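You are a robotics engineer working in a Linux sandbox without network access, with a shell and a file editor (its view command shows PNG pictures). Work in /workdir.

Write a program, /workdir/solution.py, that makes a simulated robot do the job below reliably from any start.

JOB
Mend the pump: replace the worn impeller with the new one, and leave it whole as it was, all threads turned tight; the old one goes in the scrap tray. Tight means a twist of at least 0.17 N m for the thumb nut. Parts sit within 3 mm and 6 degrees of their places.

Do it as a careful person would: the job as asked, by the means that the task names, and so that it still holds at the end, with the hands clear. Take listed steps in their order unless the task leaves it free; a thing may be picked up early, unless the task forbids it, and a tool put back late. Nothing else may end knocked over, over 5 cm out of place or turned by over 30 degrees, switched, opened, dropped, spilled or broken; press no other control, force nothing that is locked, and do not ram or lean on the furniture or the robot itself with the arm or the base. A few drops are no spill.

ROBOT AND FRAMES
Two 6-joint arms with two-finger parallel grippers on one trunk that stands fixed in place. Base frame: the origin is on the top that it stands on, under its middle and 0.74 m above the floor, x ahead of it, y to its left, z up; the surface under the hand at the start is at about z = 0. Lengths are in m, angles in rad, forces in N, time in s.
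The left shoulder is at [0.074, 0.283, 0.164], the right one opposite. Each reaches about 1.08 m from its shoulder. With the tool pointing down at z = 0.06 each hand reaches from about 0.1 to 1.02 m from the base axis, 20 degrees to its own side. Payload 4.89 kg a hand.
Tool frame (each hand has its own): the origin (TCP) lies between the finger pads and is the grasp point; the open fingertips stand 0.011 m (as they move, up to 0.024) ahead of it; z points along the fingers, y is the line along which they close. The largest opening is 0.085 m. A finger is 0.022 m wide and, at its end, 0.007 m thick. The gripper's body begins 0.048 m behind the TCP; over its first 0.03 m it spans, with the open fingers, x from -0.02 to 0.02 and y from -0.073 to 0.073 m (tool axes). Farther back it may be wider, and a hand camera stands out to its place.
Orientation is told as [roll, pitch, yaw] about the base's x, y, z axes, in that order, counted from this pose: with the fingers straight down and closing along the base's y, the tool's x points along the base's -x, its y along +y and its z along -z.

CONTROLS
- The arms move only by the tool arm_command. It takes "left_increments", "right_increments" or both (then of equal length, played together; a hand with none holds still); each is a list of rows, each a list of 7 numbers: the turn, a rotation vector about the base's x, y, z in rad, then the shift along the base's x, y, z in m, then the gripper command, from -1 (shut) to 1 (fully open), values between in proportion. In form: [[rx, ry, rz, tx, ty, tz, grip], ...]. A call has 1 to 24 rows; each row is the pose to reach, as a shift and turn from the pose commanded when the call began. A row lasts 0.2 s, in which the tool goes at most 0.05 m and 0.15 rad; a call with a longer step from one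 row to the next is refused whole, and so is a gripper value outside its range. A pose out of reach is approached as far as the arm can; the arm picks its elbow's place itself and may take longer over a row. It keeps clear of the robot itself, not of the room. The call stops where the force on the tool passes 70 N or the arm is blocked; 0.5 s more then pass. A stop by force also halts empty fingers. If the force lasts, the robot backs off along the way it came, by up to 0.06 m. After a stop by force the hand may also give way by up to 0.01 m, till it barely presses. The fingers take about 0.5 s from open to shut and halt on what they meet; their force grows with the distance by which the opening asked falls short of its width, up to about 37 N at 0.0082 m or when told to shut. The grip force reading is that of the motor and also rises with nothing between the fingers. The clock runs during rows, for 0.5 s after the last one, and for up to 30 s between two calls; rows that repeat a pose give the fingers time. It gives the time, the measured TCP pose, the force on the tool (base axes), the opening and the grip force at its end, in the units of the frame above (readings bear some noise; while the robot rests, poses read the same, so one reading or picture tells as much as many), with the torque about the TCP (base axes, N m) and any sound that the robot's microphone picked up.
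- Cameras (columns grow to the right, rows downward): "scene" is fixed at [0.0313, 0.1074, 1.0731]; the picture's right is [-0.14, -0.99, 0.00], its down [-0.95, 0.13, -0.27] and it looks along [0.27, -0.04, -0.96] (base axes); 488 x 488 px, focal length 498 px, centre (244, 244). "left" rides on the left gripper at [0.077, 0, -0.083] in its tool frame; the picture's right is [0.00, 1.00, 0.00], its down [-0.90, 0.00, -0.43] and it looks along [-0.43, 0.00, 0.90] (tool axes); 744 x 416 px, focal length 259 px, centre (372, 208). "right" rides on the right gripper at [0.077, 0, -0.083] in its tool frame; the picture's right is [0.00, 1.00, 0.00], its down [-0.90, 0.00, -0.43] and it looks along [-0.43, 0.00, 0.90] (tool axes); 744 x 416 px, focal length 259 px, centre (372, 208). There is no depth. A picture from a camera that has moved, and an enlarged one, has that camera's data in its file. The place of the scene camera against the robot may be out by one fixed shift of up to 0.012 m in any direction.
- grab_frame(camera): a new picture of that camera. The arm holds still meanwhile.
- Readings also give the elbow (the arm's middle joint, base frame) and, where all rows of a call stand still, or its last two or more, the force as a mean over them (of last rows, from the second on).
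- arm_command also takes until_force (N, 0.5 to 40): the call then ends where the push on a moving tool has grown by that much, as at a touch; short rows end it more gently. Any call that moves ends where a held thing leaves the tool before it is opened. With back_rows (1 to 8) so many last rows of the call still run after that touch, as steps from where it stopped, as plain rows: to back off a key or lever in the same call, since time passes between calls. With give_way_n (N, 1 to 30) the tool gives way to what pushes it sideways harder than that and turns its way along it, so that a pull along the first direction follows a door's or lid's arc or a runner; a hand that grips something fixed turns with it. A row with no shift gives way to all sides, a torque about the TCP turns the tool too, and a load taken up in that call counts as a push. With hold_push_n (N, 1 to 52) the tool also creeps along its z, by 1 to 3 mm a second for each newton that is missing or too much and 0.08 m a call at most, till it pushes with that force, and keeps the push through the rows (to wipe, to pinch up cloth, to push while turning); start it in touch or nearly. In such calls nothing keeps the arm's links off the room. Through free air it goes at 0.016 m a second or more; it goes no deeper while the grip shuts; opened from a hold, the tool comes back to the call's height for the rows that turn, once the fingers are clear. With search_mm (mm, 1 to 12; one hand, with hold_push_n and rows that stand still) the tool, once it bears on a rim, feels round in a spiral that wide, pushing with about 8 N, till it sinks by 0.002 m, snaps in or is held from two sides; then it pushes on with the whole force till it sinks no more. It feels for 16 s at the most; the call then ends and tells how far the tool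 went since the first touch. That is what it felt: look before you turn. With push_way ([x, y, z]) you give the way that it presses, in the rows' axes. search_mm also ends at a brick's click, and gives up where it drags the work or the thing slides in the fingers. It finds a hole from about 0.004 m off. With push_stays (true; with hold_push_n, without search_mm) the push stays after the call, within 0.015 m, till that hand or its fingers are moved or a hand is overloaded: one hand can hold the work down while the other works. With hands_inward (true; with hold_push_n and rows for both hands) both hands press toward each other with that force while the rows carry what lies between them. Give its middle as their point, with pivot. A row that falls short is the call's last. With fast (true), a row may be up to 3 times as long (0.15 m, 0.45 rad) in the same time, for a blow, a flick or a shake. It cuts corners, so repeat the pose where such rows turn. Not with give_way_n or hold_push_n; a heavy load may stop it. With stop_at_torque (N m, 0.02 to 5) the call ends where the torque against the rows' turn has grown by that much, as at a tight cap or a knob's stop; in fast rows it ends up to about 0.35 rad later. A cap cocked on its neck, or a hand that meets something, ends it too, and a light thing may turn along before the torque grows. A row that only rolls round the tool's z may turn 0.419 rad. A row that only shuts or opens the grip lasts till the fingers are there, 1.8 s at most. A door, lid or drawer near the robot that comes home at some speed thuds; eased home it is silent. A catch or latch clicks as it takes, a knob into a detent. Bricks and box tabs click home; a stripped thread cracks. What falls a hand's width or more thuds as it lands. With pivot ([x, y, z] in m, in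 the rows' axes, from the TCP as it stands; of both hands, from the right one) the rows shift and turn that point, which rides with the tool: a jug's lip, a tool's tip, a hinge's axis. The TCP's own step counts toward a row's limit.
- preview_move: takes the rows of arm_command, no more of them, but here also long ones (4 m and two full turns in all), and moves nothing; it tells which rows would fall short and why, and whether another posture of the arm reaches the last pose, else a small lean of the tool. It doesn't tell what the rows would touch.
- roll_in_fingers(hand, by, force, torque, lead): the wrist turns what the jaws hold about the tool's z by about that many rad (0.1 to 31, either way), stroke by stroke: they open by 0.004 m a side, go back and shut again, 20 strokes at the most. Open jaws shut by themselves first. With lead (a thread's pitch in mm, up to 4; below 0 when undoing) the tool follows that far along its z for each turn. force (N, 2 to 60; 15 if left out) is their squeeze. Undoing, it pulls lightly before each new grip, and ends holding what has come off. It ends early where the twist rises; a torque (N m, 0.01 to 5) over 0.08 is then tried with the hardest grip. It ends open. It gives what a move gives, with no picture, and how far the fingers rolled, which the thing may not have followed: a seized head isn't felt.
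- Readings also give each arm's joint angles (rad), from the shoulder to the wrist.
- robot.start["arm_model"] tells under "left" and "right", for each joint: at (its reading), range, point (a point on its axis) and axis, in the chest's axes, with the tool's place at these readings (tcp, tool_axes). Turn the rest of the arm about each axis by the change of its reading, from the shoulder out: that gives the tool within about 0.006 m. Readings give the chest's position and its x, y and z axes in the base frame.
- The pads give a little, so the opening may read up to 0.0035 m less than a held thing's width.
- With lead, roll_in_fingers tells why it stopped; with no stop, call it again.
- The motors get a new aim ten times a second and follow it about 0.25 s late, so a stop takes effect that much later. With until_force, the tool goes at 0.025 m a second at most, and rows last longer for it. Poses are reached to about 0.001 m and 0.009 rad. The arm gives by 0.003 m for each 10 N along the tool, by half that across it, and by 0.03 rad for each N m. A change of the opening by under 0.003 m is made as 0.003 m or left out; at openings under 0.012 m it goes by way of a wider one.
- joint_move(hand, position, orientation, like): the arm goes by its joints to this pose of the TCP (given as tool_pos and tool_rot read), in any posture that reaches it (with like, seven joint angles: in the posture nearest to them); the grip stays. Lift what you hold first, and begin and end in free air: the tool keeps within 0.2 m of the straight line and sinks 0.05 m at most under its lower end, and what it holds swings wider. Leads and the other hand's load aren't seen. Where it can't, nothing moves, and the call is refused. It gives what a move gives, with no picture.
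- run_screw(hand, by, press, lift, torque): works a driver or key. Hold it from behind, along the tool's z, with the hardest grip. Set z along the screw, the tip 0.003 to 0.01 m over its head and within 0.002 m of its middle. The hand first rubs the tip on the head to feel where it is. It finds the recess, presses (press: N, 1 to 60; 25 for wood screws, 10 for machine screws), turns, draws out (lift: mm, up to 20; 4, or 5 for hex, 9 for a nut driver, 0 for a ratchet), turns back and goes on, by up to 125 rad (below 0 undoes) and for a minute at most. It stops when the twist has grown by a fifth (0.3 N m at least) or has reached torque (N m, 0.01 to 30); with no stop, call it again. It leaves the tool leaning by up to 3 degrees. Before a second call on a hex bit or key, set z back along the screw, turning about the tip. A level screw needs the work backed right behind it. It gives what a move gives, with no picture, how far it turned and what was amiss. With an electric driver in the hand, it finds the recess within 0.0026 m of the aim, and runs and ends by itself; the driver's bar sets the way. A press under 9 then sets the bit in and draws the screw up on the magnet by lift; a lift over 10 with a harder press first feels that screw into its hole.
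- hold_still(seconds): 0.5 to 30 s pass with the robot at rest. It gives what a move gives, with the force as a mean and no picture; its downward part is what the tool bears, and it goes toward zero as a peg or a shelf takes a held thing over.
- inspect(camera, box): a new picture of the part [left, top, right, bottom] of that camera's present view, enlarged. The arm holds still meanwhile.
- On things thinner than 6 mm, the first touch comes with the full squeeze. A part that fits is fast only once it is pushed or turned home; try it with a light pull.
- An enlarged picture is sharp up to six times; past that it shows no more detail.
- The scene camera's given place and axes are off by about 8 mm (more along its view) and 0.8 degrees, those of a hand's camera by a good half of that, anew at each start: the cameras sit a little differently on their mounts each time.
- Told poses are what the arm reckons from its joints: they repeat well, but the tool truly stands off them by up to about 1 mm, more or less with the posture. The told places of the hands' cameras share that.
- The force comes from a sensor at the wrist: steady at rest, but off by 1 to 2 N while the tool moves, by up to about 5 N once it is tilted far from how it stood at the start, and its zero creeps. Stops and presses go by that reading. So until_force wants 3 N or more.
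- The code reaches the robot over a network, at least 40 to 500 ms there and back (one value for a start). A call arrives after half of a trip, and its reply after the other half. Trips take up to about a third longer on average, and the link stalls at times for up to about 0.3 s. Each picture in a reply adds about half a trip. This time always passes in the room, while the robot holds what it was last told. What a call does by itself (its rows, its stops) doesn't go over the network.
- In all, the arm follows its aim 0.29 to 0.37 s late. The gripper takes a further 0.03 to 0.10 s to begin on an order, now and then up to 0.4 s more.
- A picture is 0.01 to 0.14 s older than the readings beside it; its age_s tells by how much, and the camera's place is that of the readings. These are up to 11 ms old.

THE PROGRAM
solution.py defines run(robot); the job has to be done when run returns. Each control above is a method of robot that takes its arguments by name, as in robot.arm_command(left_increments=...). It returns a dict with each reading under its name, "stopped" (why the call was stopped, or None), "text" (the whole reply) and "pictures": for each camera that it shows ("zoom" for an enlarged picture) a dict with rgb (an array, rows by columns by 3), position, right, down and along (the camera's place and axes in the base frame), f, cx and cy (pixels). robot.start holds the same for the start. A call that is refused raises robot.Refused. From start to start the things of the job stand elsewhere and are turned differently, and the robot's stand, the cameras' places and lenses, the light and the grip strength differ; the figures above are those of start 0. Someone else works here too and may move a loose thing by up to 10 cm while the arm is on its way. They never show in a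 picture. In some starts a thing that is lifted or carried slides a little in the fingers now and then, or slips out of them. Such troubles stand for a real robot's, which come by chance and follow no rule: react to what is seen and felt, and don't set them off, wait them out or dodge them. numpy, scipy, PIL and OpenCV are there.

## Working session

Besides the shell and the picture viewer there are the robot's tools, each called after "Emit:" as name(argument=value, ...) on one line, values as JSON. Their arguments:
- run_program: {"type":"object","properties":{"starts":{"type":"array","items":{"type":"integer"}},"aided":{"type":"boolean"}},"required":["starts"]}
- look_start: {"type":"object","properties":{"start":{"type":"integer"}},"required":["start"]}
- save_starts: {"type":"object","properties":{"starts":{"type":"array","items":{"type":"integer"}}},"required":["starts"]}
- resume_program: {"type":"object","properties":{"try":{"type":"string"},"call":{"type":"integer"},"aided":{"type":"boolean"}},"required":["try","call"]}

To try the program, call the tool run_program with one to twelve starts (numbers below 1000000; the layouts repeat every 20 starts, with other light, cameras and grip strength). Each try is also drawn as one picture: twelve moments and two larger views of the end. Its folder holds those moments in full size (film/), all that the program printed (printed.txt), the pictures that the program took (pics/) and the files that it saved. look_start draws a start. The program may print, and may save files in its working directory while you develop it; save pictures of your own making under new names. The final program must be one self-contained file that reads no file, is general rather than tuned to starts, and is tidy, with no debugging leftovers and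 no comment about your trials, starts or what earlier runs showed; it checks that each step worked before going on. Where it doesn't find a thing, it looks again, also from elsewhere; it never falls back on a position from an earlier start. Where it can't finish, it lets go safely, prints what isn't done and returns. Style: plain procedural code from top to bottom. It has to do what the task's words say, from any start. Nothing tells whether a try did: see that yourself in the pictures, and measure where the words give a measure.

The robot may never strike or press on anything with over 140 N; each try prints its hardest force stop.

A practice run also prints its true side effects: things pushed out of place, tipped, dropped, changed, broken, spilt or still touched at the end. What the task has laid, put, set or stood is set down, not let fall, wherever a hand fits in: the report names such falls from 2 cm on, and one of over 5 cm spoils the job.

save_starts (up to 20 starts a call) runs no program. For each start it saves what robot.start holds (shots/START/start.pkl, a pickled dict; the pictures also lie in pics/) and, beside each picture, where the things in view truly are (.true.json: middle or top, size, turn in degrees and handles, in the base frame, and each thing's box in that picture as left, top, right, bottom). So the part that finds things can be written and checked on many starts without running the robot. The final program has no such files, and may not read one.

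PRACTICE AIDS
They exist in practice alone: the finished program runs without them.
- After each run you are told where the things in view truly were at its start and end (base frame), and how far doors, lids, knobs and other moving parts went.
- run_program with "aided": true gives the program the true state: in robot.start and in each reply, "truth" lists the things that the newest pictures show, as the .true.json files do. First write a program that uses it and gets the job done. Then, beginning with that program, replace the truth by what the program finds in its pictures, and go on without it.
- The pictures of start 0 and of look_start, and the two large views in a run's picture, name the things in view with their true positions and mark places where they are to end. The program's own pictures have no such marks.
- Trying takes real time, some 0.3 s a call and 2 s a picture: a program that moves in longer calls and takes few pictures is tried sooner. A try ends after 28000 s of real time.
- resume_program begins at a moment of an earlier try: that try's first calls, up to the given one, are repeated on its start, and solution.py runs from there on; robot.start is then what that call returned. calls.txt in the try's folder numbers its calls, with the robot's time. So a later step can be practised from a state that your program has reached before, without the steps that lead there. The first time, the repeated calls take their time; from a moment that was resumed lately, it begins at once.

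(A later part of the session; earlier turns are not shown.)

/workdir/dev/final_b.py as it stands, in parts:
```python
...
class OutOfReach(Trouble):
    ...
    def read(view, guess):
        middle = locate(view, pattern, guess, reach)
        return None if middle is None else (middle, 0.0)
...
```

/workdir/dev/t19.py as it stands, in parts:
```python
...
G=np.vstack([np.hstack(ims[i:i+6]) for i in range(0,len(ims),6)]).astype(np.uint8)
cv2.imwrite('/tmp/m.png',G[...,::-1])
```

Emit:
run_program(starts=[152,153,154,155,156,157,158,159,1161,2163,3168,4171])

```text
start 152: the program ran to its end; ended at 2013 s after 1251 calls; force stops 0; side effects: none; picture: runs/039_start152/film.png
truly, at the start (base frame, m): roof cooler pump middle [0.182, 0.009, 0.083], turned -72.0 degrees; new impeller middle [0.249, 0.192, 0.019], turned -95.0 degrees; pump cover middle [0.176, 0.007, 0.159], turned -72.0 degrees; thumb nut middle [0.165, 0.041, 0.167], turned -72.0 degrees; thumb nut middle [0.188, -0.027, 0.167], turned -72.0 degrees; pump strainer middle [0.176, 0.007, 0.167], turned -72.0 degrees; scrap top [0.33, -0.212, 0.004], turned -69.0 degrees; pump leaflet middle [0.56, 0.079, 0.133], turned -95.0 degrees; scrap tray middle [0.33, -0.212, 0.011], turned -69.0 degrees
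truly, at the end (base frame, m): roof cooler pump middle [0.183, 0.012, 0.083], turned -74.0 degrees; new impeller middle [0.176, 0.01, 0.149], turned 99.0 degrees; pump cover middle [0.177, 0.011, 0.159], turned -74.0 degrees; thumb nut middle [0.167, 0.045, 0.167], turned 92.0 degrees; thumb nut middle [0.186, -0.025, 0.167], turned 36.0 degrees; pump strainer middle [0.177, 0.01, 0.167], turned -74.0 degrees; worn impeller middle [0.332, -0.205, 0.016], turned -89.0 degrees; scrap top [0.33, -0.212, 0.004], turned -69.0 degrees
Trouble: the nut slipped out of the fingers.
The pump is mended.

start 153: the program ran to its end; ended at 1783 s after 1277 calls; force stops 0; side effects: none; picture: runs/039_start153/film.png
truly, at the start (base frame, m): roof cooler pump middle [0.257, 0.005, 0.083], turned -138.0 degrees; new impeller middle [0.306, 0.23, 0.021], turned 106.0 degrees; pump cover middle [0.253, 0.01, 0.159], turned -138.0 degrees; thumb nut middle [0.28, 0.033, 0.167], turned -138.0 degrees; thumb nut middle [0.226, -0.014, 0.167], turned -138.0 degrees; pump strainer middle [0.253, 0.01, 0.167], turned -138.0 degrees; scrap top [0.392, -0.185, 0.004], turned -76.0 degrees; pump leaflet middle [0.575, 0.151, 0.133], turned -90.0 degrees; spares board middle [0.292, 0.288, 0.01], turned -107.0 degrees; scrap tray middle [0.392, -0.185, 0.011], turned -76.0 degrees
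truly, at the end (base frame, m): roof cooler pump middle [0.257, 0.004, 0.083], turned -137.0 degrees; new impeller middle [0.253, 0.008, 0.149], turned 45.0 degrees; pump cover middle [0.253, 0.008, 0.159], turned -137.0 degrees; thumb nut middle [0.279, 0.033, 0.167], turned -7.0 degrees; thumb nut middle [0.226, -0.016, 0.167], turned -35.0 degrees; pump strainer middle [0.253, 0.008, 0.167], turned -137.0 degrees; worn impeller middle [0.39, -0.182, 0.016], turned -71.0 degrees; scrap top [0.392, -0.185, 0.004], turned -76.0 degrees
The pump is mended.

start 154: the program ran to its end; ended at 1823 s after 1281 calls; force stops 0; side effects: none; picture: runs/039_start154/film.png
truly, at the start (base frame, m): roof cooler pump middle [0.256, 0.079, 0.083], turned -111.0 degrees; new impeller middle [0.293, 0.282, 0.021], turned 4.0 degrees; pump cover middle [0.25, 0.081, 0.159], turned -111.0 degrees; thumb nut middle [0.263, 0.114, 0.167], turned -111.0 degrees; thumb nut middle [0.237, 0.047, 0.167], turned -111.0 degrees; pump strainer middle [0.25, 0.081, 0.167], turned -111.0 degrees; scrap top [0.271, -0.113, 0.004], turned -96.0 degrees; pump leaflet middle [0.57, 0.086, 0.133], turned -94.0 degrees
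truly, at the end (base frame, m): roof cooler pump middle [0.257, 0.079, 0.083], turned -113.0 degrees; new impeller middle [0.251, 0.082, 0.149], turned 164.0 degrees; pump cover middle [0.251, 0.082, 0.159], turned -112.0 degrees; thumb nut middle [0.265, 0.115, 0.167], turned -2.0 degrees; thumb nut middle [0.237, 0.048, 0.167], turned 7.0 degrees; pump strainer middle [0.251, 0.082, 0.167], turned -113.0 degrees; worn impeller middle [0.274, -0.109, 0.016], turned 28.0 degrees; scrap top [0.271, -0.113, 0.004], turned -96.0 degrees
The pump is mended.

start 155: the program ran to its end; ended at 1602 s after 1311 calls; force stops 0; side effects: none; picture: runs/039_start155/film.png
truly, at the start (base frame, m): roof cooler pump middle [0.177, 0.059, 0.083], turned -45.0 degrees; new impeller middle [0.21, 0.294, 0.021], turned -46.0 degrees; pump cover middle [0.173, 0.054, 0.159], turned -45.0 degrees; thumb nut middle [0.147, 0.08, 0.167], turned -45.0 degrees; thumb nut middle [0.198, 0.029, 0.167], turned -45.0 degrees; pump strainer middle [0.173, 0.054, 0.167], turned -45.0 degrees; scrap top [0.312, -0.224, 0.004], turned -119.0 degrees; pump leaflet middle [0.565, 0.079, 0.133], turned -90.0 degrees; scrap tray middle [0.312, -0.224, 0.011], turned -119.0 degrees
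truly, at the end (base frame, m): roof cooler pump middle [0.178, 0.058, 0.083], turned -46.0 degrees; new impeller middle [0.174, 0.054, 0.149], turned -122.0 degrees; pump cover middle [0.174, 0.054, 0.159], turned -46.0 degrees; thumb nut middle [0.149, 0.079, 0.167], turned 11.0 degrees; thumb nut middle [0.199, 0.028, 0.167], turned 56.0 degrees; pump strainer middle [0.174, 0.054, 0.167], turned -46.0 degrees; worn impeller middle [0.313, -0.221, 0.016], turned -90.0 degrees; scrap top [0.312, -0.224, 0.004], turned -119.0 degrees
The pump is mended.

start 156: the program ran to its end; ended at 1977 s after 1471 calls; force stops 0; side effects: none; picture: runs/039_start156/film.png
truly, at the start (base frame, m): roof cooler pump middle [0.328, 0.017, 0.083], turned -101.0 degrees; new impeller middle [0.188, 0.295, 0.021], turned -95.0 degrees; pump cover middle [0.322, 0.019, 0.159], turned -101.0 degrees; thumb nut middle [0.328, 0.054, 0.167], turned -101.0 degrees; thumb nut middle [0.315, -0.017, 0.167], turned -101.0 degrees; pump strainer middle [0.322, 0.019, 0.167], turned -101.0 degrees; scrap top [0.282, -0.165, 0.004], turned -72.0 degrees; pump leaflet middle [0.558, 0.041, 0.133], turned -86.0 degrees
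truly, at the end (base frame, m): roof cooler pump middle [0.328, 0.015, 0.083], turned -105.0 degrees; new impeller middle [0.322, 0.017, 0.149], turned 40.0 degrees; pump cover middle [0.322, 0.017, 0.159], turned -104.0 degrees; thumb nut middle [0.331, 0.051, 0.167], turned 156.0 degrees; thumb nut middle [0.312, -0.018, 0.167], turned 177.0 degrees; pump strainer middle [0.322, 0.017, 0.167], turned -105.0 degrees; worn impeller middle [0.28, -0.161, 0.016], turned -60.0 degrees; scrap top [0.282, -0.165, 0.004], turned -72.0 degrees
Trouble: the strainer slipped out of the fingers.
The pump is mended.

start 157: the program ran to its end; ended at 1602 s after 1296 calls; force stops 0; side effects: none; picture: runs/039_start157/film.png
truly, at the start (base frame, m): roof cooler pump middle [0.187, 0.037, 0.083], turned -66.0 degrees; new impeller middle [0.173, 0.269, 0.021], turned -158.0 degrees; pump cover middle [0.182, 0.035, 0.159], turned -66.0 degrees; thumb nut middle [0.167, 0.068, 0.167], turned -66.0 degrees; thumb nut middle [0.196, 0.002, 0.167], turned -66.0 degrees; pump strainer middle [0.182, 0.035, 0.167], turned -66.0 degrees; pump leaflet middle [0.573, 0.023, 0.133], turned -93.0 degrees; scrap tray middle [0.264, -0.194, 0.011], turned -109.0 degrees
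truly, at the end (base frame, m): roof cooler pump middle [0.186, 0.038, 0.083], turned -65.0 degrees; new impeller middle [0.18, 0.035, 0.149], turned -44.0 degrees; pump cover middle [0.18, 0.035, 0.159], turned -66.0 degrees; thumb nut middle [0.165, 0.068, 0.167], turned 5.0 degrees; thumb nut middle [0.195, 0.003, 0.167], turned 55.0 degrees; pump strainer middle [0.18, 0.035, 0.167], turned -65.0 degrees; worn impeller middle [0.266, -0.19, 0.016], turned -60.0 degrees; scrap top [0.264, -0.194, 0.004], turned -109.0 degrees
The pump is mended.

start 158: the program ran to its end; ended at 1903 s after 1276 calls; force stops 0; side effects: none; picture: runs/039_start158/film.png
truly, at the start (base frame, m): roof cooler pump middle [0.188, 0.087, 0.083], turned -112.0 degrees; new impeller middle [0.249, 0.298, 0.021], turned -157.0 degrees; pump cover middle [0.182, 0.089, 0.159], turned -112.0 degrees; thumb nut middle [0.195, 0.122, 0.167], turned -112.0 degrees; thumb nut middle [0.168, 0.056, 0.167], turned -112.0 degrees; pump strainer middle [0.182, 0.089, 0.167], turned -112.0 degrees; scrap top [0.343, -0.169, 0.004], turned -101.0 degrees; pump leaflet middle [0.564, 0.123, 0.133], turned -92.0 degrees; scrap tray middle [0.343, -0.169, 0.011], turned -101.0 degrees
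truly, at the end (base frame, m): roof cooler pump middle [0.187, 0.086, 0.083], turned -115.0 degrees; new impeller middle [0.181, 0.089, 0.149], turned -150.0 degrees; pump cover middle [0.181, 0.088, 0.159], turned -115.0 degrees; thumb nut middle [0.196, 0.122, 0.167], turned -68.0 degrees; thumb nut middle [0.166, 0.056, 0.167], turned -48.0 degrees; pump strainer middle [0.181, 0.089, 0.167], turned -114.0 degrees; worn impeller middle [0.341, -0.164, 0.016], turned -60.0 degrees; scrap top [0.343, -0.169, 0.004], turned -101.0 degrees
The pump is mended.

start 159: the program ran to its end; ended at 1567 s after 1254 calls; force stops 0; side effects: none; picture: runs/039_start159/film.png
truly, at the start (base frame, m): roof cooler pump middle [0.288, 0.074, 0.083], turned -98.0 degrees; new impeller middle [0.18, 0.206, 0.017], turned -151.0 degrees; pump cover middle [0.282, 0.075, 0.159], turned -98.0 degrees; thumb nut middle [0.287, 0.111, 0.167], turned -98.0 degrees; pump strainer middle [0.282, 0.075, 0.167], turned -98.0 degrees; scrap top [0.369, -0.198, 0.004], turned -75.0 degrees; pump leaflet middle [0.578, 0.061, 0.133], turned -91.0 degrees; scrap tray middle [0.369, -0.198, 0.011], turned -75.0 degrees
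truly, at the end (base frame, m): roof cooler pump middle [0.287, 0.074, 0.083], turned -97.0 degrees; new impeller middle [0.281, 0.075, 0.149], turned -9.0 degrees; pump cover middle [0.281, 0.075, 0.159], turned -97.0 degrees; thumb nut middle [0.285, 0.111, 0.167], turned 16.0 degrees; thumb nut middle [0.276, 0.039, 0.167], turned -21.0 degrees; pump strainer middle [0.281, 0.075, 0.167], turned -112.0 degrees; worn impeller middle [0.37, -0.192, 0.016], turned -90.0 degrees; scrap top [0.369, -0.198, 0.004], turned -75.0 degrees
The pump is mended.

start 1161: the program ran to its end; ended at 2050 s after 1415 calls; force stops 0; side effects: none; picture: runs/039_start1161/film.png
truly, at the start (base frame, m): roof cooler pump middle [0.22, -0.002, 0.083], turned -98.0 degrees; new impeller middle [0.177, 0.205, 0.017], turned -149.0 degrees; pump cover middle [0.214, -0.001, 0.159], turned -98.0 degrees; thumb nut middle [0.219, 0.035, 0.167], turned -98.0 degrees; thumb nut middle [0.209, -0.036, 0.167], turned -98.0 degrees; pump strainer middle [0.214, -0.001, 0.167], turned -98.0 degrees; scrap top [0.334, -0.204, 0.004], turned -121.0 degrees; pump leaflet middle [0.559, 0.003, 0.133], turned -84.0 degrees; scrap tray middle [0.334, -0.204, 0.011], turned -121.0 degrees
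truly, at the end (base frame, m): roof cooler pump middle [0.221, -0.001, 0.083], turned -97.0 degrees; new impeller middle [0.214, -0.001, 0.149], turned 95.0 degrees; pump cover middle [0.214, 0.0, 0.159], turned -97.0 degrees; thumb nut middle [0.218, 0.036, 0.167], turned -121.0 degrees; thumb nut middle [0.21, -0.036, 0.167], turned 15.0 degrees; pump strainer middle [0.214, 0.0, 0.167], turned -97.0 degrees; worn impeller middle [0.335, -0.201, 0.016], turned -90.0 degrees; scrap top [0.334, -0.204, 0.004], turned -121.0 degrees
Trouble: the nut could not be passed to the other hand.
The pump is mended.

start 2163: the program ran to its end; ended at 1634 s after 1240 calls; force stops 0; side effects: none; picture: runs/039_start2163/film.png
truly, at the start (base frame, m): roof cooler pump middle [0.578, -0.114, 0.083], turned 170.0 degrees; new impeller middle [0.567, -0.377, 0.021], turned -67.0 degrees; pump cover middle [0.579, -0.107, 0.159], turned 170.0 degrees; thumb nut middle [0.614, -0.113, 0.167], turned 170.0 degrees; thumb nut middle [0.543, -0.101, 0.167], turned 170.0 degrees; pump strainer middle [0.579, -0.107, 0.167], turned 170.0 degrees; scrap top [0.513, 0.175, 0.004], turned 110.0 degrees; scrap tray middle [0.513, 0.175, 0.011], turned 110.0 degrees; pump leaflet middle [0.305, -0.125, 0.133], turned 93.0 degrees
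truly, at the end (base frame, m): roof cooler pump middle [0.578, -0.114, 0.083], turned 171.0 degrees; new impeller middle [0.579, -0.107, 0.149], turned -166.0 degrees; pump cover middle [0.579, -0.109, 0.159], turned 171.0 degrees; thumb nut middle [0.614, -0.113, 0.167], turned 95.0 degrees; thumb nut middle [0.543, -0.102, 0.167], turned 28.0 degrees; pump strainer middle [0.579, -0.108, 0.167], turned 171.0 degrees; worn impeller middle [0.513, 0.183, 0.016], turned -89.0 degrees; scrap top [0.513, 0.175, 0.004], turned 110.0 degrees
The pump is mended.

start 3168: the program ran to its end; ended at 2400 s after 1427 calls; force stops 0; side effects: none; picture: runs/039_start3168/film.png
truly, at the start (base frame, m): roof cooler pump middle [0.689, -0.036, 0.083], turned 25.0 degrees; new impeller middle [0.523, -0.19, 0.02], turned -61.0 degrees; pump cover middle [0.691, -0.042, 0.159], turned 25.0 degrees; thumb nut middle [0.659, -0.057, 0.167], turned 25.0 degrees; thumb nut middle [0.724, -0.027, 0.167], turned 25.0 degrees; pump strainer middle [0.691, -0.042, 0.167], turned 25.0 degrees; scrap top [0.524, 0.208, 0.004], turned 122.0 degrees; spares board middle [0.553, -0.333, 0.01], turned 96.0 degrees; scrap tray middle [0.524, 0.208, 0.011], turned 122.0 degrees; pump leaflet middle [0.277, 0.01, 0.133], turned 93.0 degrees; teapot crown middle [0.75, 0.29, 0.018], turned 96.0 degrees
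truly, at the end (base frame, m): roof cooler pump middle [0.689, -0.036, 0.083], turned 24.0 degrees; new impeller middle [0.692, -0.042, 0.149], turned 50.0 degrees; pump cover middle [0.692, -0.042, 0.159], turned 23.0 degrees; thumb nut middle [0.659, -0.056, 0.167], turned -26.0 degrees; thumb nut middle [0.725, -0.027, 0.167], turned -103.0 degrees; pump strainer middle [0.692, -0.042, 0.167], turned 24.0 degrees; worn impeller middle [0.525, 0.203, 0.016], turned -97.0 degrees; scrap top [0.524, 0.208, 0.004], turned 122.0 degrees
Trouble: the new impeller slipped out of the fingers.
Trouble: the nut slipped out of the fingers.
The pump is mended.

start 4171: the program ran to its end; ended at 1595 s after 1178 calls; force stops 0; side effects: none; picture: runs/039_start4171/film.png
truly, at the start (base frame, m): roof cooler pump middle [0.18, -0.088, 0.083], turned 83.0 degrees; new impeller middle [-0.104, -0.227, 0.021], turned -150.0 degrees; pump cover middle [0.186, -0.089, 0.159], turned 83.0 degrees; thumb nut middle [0.182, -0.124, 0.167], turned 83.0 degrees; thumb nut middle [0.191, -0.053, 0.167], turned 83.0 degrees; pump strainer middle [0.186, -0.089, 0.167], turned 83.0 degrees; scrap top [0.156, 0.165, 0.004], turned 33.0 degrees; teapot crown middle [0.382, 0.028, 0.018], turned 51.0 degrees
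truly, at the end (base frame, m): roof cooler pump middle [0.179, -0.091, 0.083], turned 81.0 degrees; new impeller middle [0.186, -0.092, 0.149], turned 17.0 degrees; pump cover middle [0.186, -0.091, 0.159], turned 81.0 degrees; thumb nut middle [0.18, -0.128, 0.167], turned -21.0 degrees; thumb nut middle [0.191, -0.056, 0.167], turned -57.0 degrees; pump strainer middle [0.186, -0.092, 0.167], turned 81.0 degrees; worn impeller middle [0.152, 0.157, 0.016], turned 60.0 degrees; scrap top [0.156, 0.165, 0.004], turned 33.0 degrees
The pump is mended.
```

```bash
cd /workdir/runs; grep -v -e '^  File' -e '^    ' -e Traceback -e locate -e spin -e 'run_path' 037_start133/notes.txt | grep -B14 -A22 "could not be passed" | cut -c1-190; cd 039_start1161; ls pics | grep png | sort -n | tr '\n' ' ' | sed 's/.png//g; s/_zoom//g' | fold -w 200
```

```text
1207 1661.9 lower cover [0.2533 0.0096 0.1801] (-1.4 -0.9 1.8)
1209 1664.5 ===== tighten the second nut
1223 1678.8 pinpoint [ 0.46   -0.3604  0.0262] [0. 0.]
1234 1697.5 grip [ 0.4599 -0.3602  0.0404] 0.0226
1240 1705.3 DROP nut [0.3267 0.0374 0.2395] [0.2532 0.0095]
1241 1705.3 HEARD thud
Trouble: the nut slipped out of the fingers.
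1252 1721.8       TRUE thumb nut (0.318 0.018 0.011) -126 90
1260 1728.8 likely nut 0.4973 [0.315 0.02  0.015]
1278 1757.0 shape nut (0.9377 -0.8812) [0.3282 0.0105 0.0113] [-0.8071  0.5904  0.0022]
1282 1776.3 preview left hand would fall short: row 13, 14 (row 13: joint 6 at its end (1 is at the shoulder); short by 0.04 m and 0.017 rad; no clear posture reaches the last pose from here
1286 1785.1 gather nut right ([0.3348 0.0057 0.0273] 2.51 [ 0.2589  0.354  -0.    ]) False 1.134 0.003661
1298 1805.2 grip [0.3346 0.0058 0.0268] 0.0148
1314 1828.7 grip [0.517  0.0295 0.3227] 0
Trouble: the nut could not be passed to the other hand.
1327 1845.1 down nut [ 0.2397 -0.2     0.0436]
1339 1862.0       TRUE thumb nut (0.242 -0.199 0.013) -159 180
1346 1868.9 pinpoint [ 0.2417 -0.199   0.0241] [0. 0.]
1358 1888.4 grip [ 0.242  -0.1989  0.0399] 0.014
1374 1906.3 likely nut 0.4943 [ 0.24  -0.2    0.015]
1384 1922.4 preview right hand would fall short: row 6 (row 6: the arm would meet the robot's body; short by 0.013 m and 0.122 rad; no clear posture reaches the last pose from here; it does 
1385 1922.4 preview right hand would fall short: row 18 (row 18: the arm would meet the robot's body; short by 0.009 m and 0.0 rad; no clear posture reaches the last pose from here; it does 
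1392 1933.4 shape nut (0.9626 -0.9443) [ 0.2414 -0.1987  0.0276] [-0.0129  0.0144 -0.9998]
1396 1951.5 gather nut right ([ 0.2413 -0.1985  0.0396] 1.682 [0. 0. 0.]) False 0 0.1034
1408 1971.2 grip [ 0.2416 -0.1979  0.0403] 0.0144
1414 1980.1 preview left hand would fall short: row 6 (row 6: joint 6 at its end (1 is at the shoulder); short by 0.007 m and 0.052 rad; another posture of the arm reaches the last pose)
1430 1997.8 grip [0.5205 0.0342 0.4201] 0.0222
1446 2023.9 down nut [-0.0195  0.1594  0.0369]
1456 2034.7       TRUE thumb nut (-0.021 0.159 0.013) -69 0
1456 2034.7       TRUE thumb nut (-0.02 -0.16 0.013) -114 0
1463 2041.8 pinpoint [-0.0205  0.1589  0.0263] [0. 0.]
1472 2058.3 grip [-0.0205  0.159   0.0405] 0.0222
1482 2074.9 pinpoint [0.2792 0.0342 0.1654] [0. 0.]
1485 2083.2 HELD nut [ 0.5 -0.3 27.2] tilt 0 yaw -72.4 0.0222
1490 2090.5 stud 0 0 [0.2795 0.0345 0.1991] (-2.1 0.2 1.5)
1494 2101.0 try 0.6 -8 0.1986
1499 2104.5       TRUE thumb nut (0.28 0.034 0.171) 101 0
000_left 000_right 000_scene 010_left 014_left 019_left 025_right 030_right 034_right 038_scene 045 049 053 058 062 070_left 109_left 124 128 131 135 138 141 145 148 151 155 158 168 171 174 177 181 18
4 187 191 194 197 200 208 212 216 221 226 242 246 259 263 276 281 291 295 305 309 321 325 338 342 352 356 386_left 398 402 406 411 415 431 435 448 452 463 467 480 484 497 501 513 517 529 533 545 550 5
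71_left 584 587 591 612_left 626 629 633 653 660 668_left 672_left 676_left 682 691 694 716_left 731 734 738 756 761 788 791 795 812 816 817 824 839 842 846 863_left 867_left 871_left 879 882 906_left
 923 924 928 932 936 940 944 949_left 953_left 957_left 963 966 969 972 1017_right 1031 1034 1038 1056 1060 1074 1078 1088 1092 1101 1105 1117 1121 1133 1137 1150 1154 1164 1168 1181 1185 1210 1213 12
17 1236 1240 1269 1273 1285 1289 1301 1305 1315 1319 1332 1336 1346 1350 1363 1367 1379 1383 1420 1423 1427 1443 1447 1448 1454 
```

```bash
cd /workdir/runs; python3 - <<'E'
import cv2,numpy as np,glob,os
def tile(p,n):
    im=cv2.imread(p); s=min(400/im.shape[1],260/im.shape[0]); im=cv2.resize(im,None,fx=s,fy=s); c=np.zeros((260,400,3),np.uint8); c[:im.shape[0],:im.shape[1]]=im
    cv2.putText(c,n,(3,14),0,0.5,(0,255,255),1); return c
A=[tile('039_start1161/pics/%s.png'%n,'1161 '+n) for n in ['571_left','839_zoom','846_zoom','879_zoom']]
L=sorted(glob.glob('039_start159/pics/*.png'),key=lambda p:int(os.path.basename(p).split('_')[0]))
print([os.path.basename(p) for p in L[:22]])
B=[tile(p,'159 '+os.path.basename(p)) for p in L[-8:]]
cv2.imwrite('/tmp/m.png',np.vstack([np.hstack(A),np.hstack(B[:4]),np.hstack(B[4:])]))
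E
```

```text
['000_scene.png', '000_left.png', '000_right.png', '010_left.png', '014_left.png', '019_left.png', '025_right.png', '029_right.png', '034_right.png', '037_scene.png', '043_zoom.png', '046_zoom.png', '051_zoom.png', '055_zoom.png', '060_zoom.png', '072_zoom.png', '075_zoom.png', '080_zoom.png', '084_zoom.png', '089_zoom.png', '097_left.png', '138_left.png']
```

View /tmp/m.png

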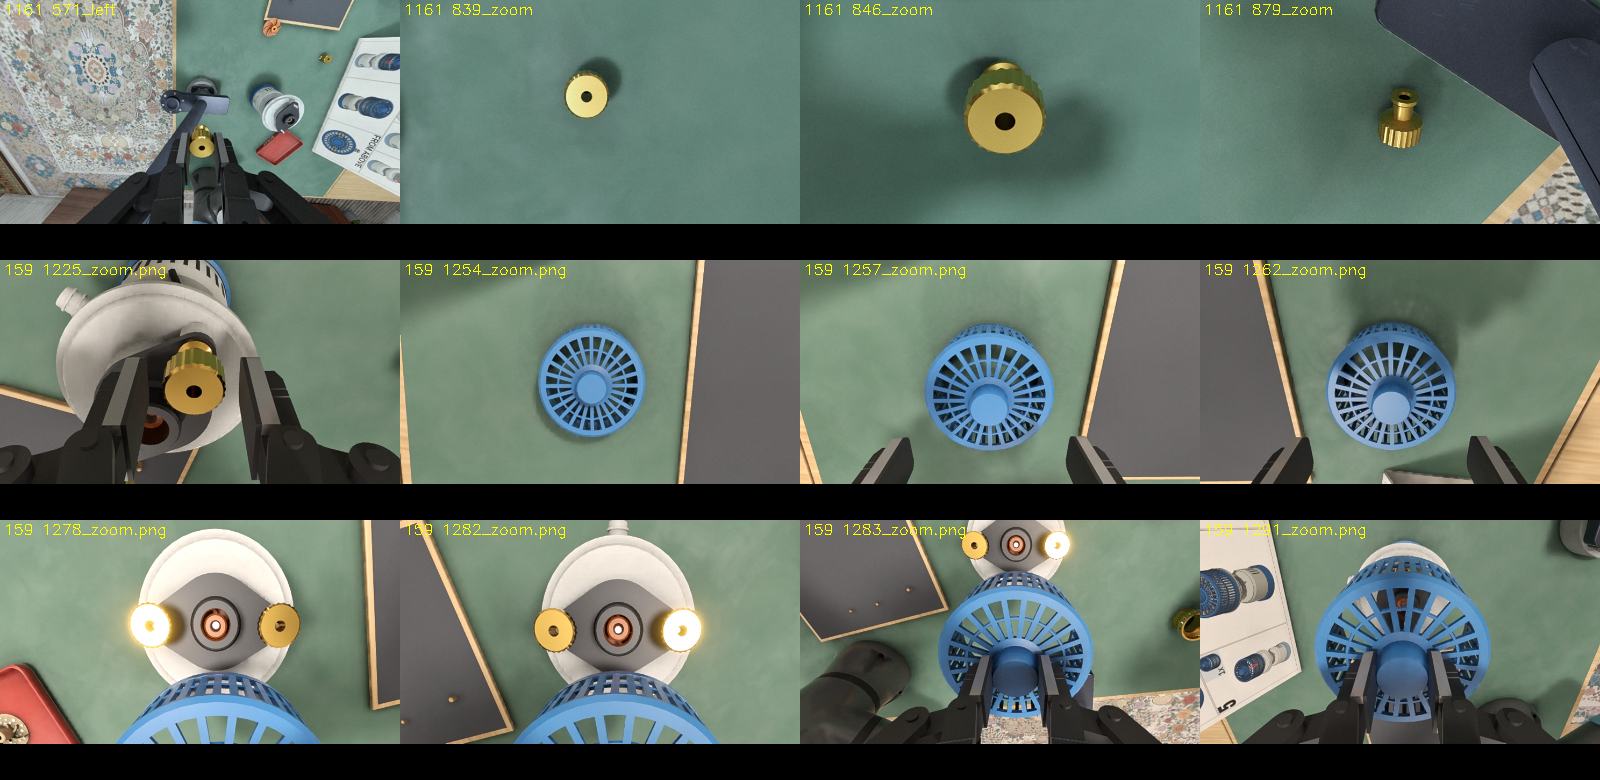

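View /workdir/runs/039_start159/film.png

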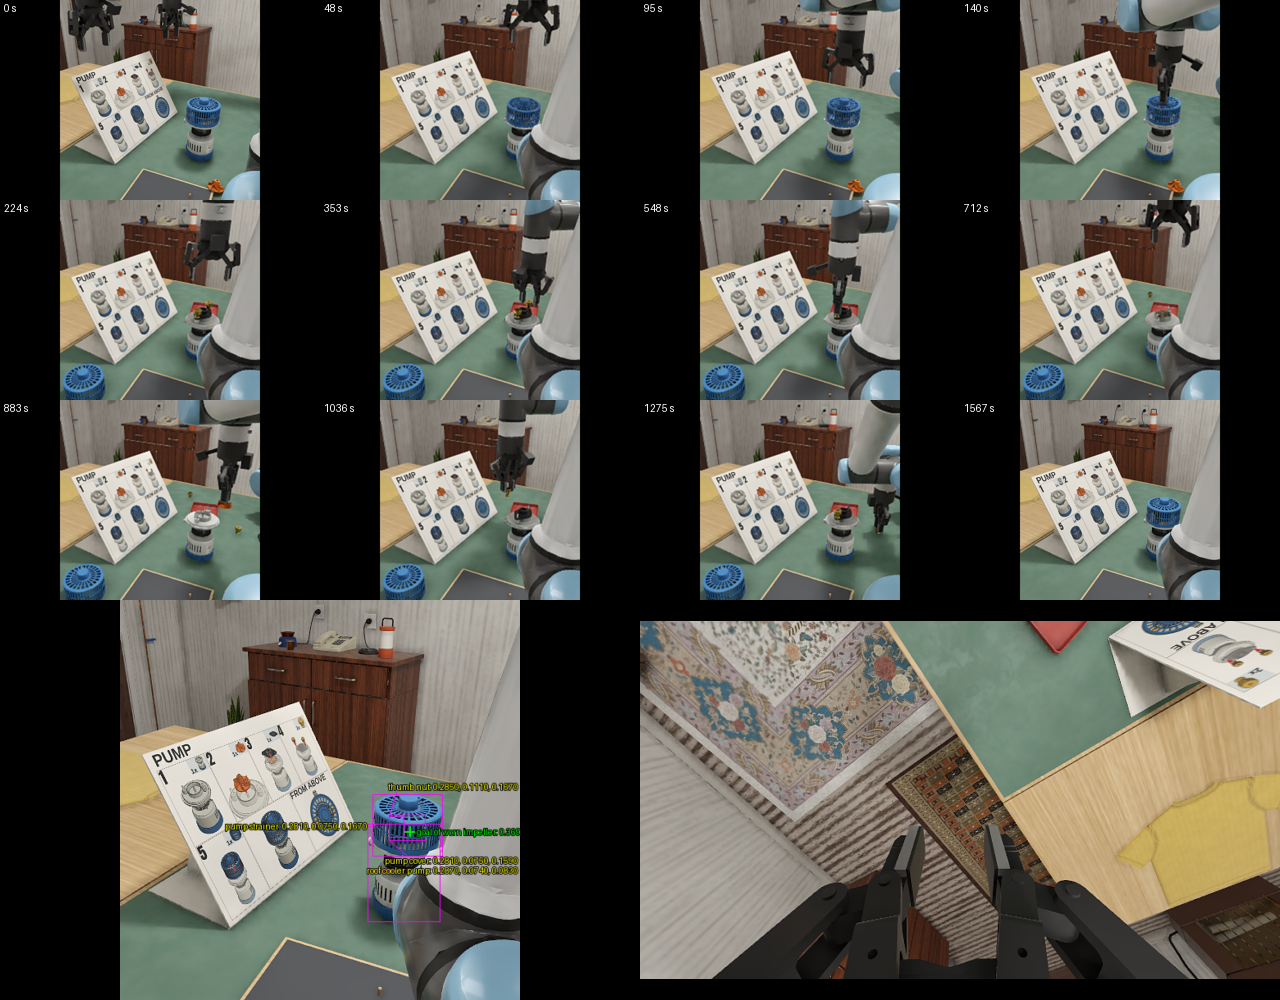

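```bash
cd /workdir && cmp solution.py dev/final_b.py && echo identical && python3 -c "import ast;ast.parse(open('solution.py').read());print('parses')" && wc -l solution.py && grep -nE "open\(|truth|pickle|imwrite|\.save\(|np\.load" solution.py | head
```

```text
identical
parses
1881 solution.py
```

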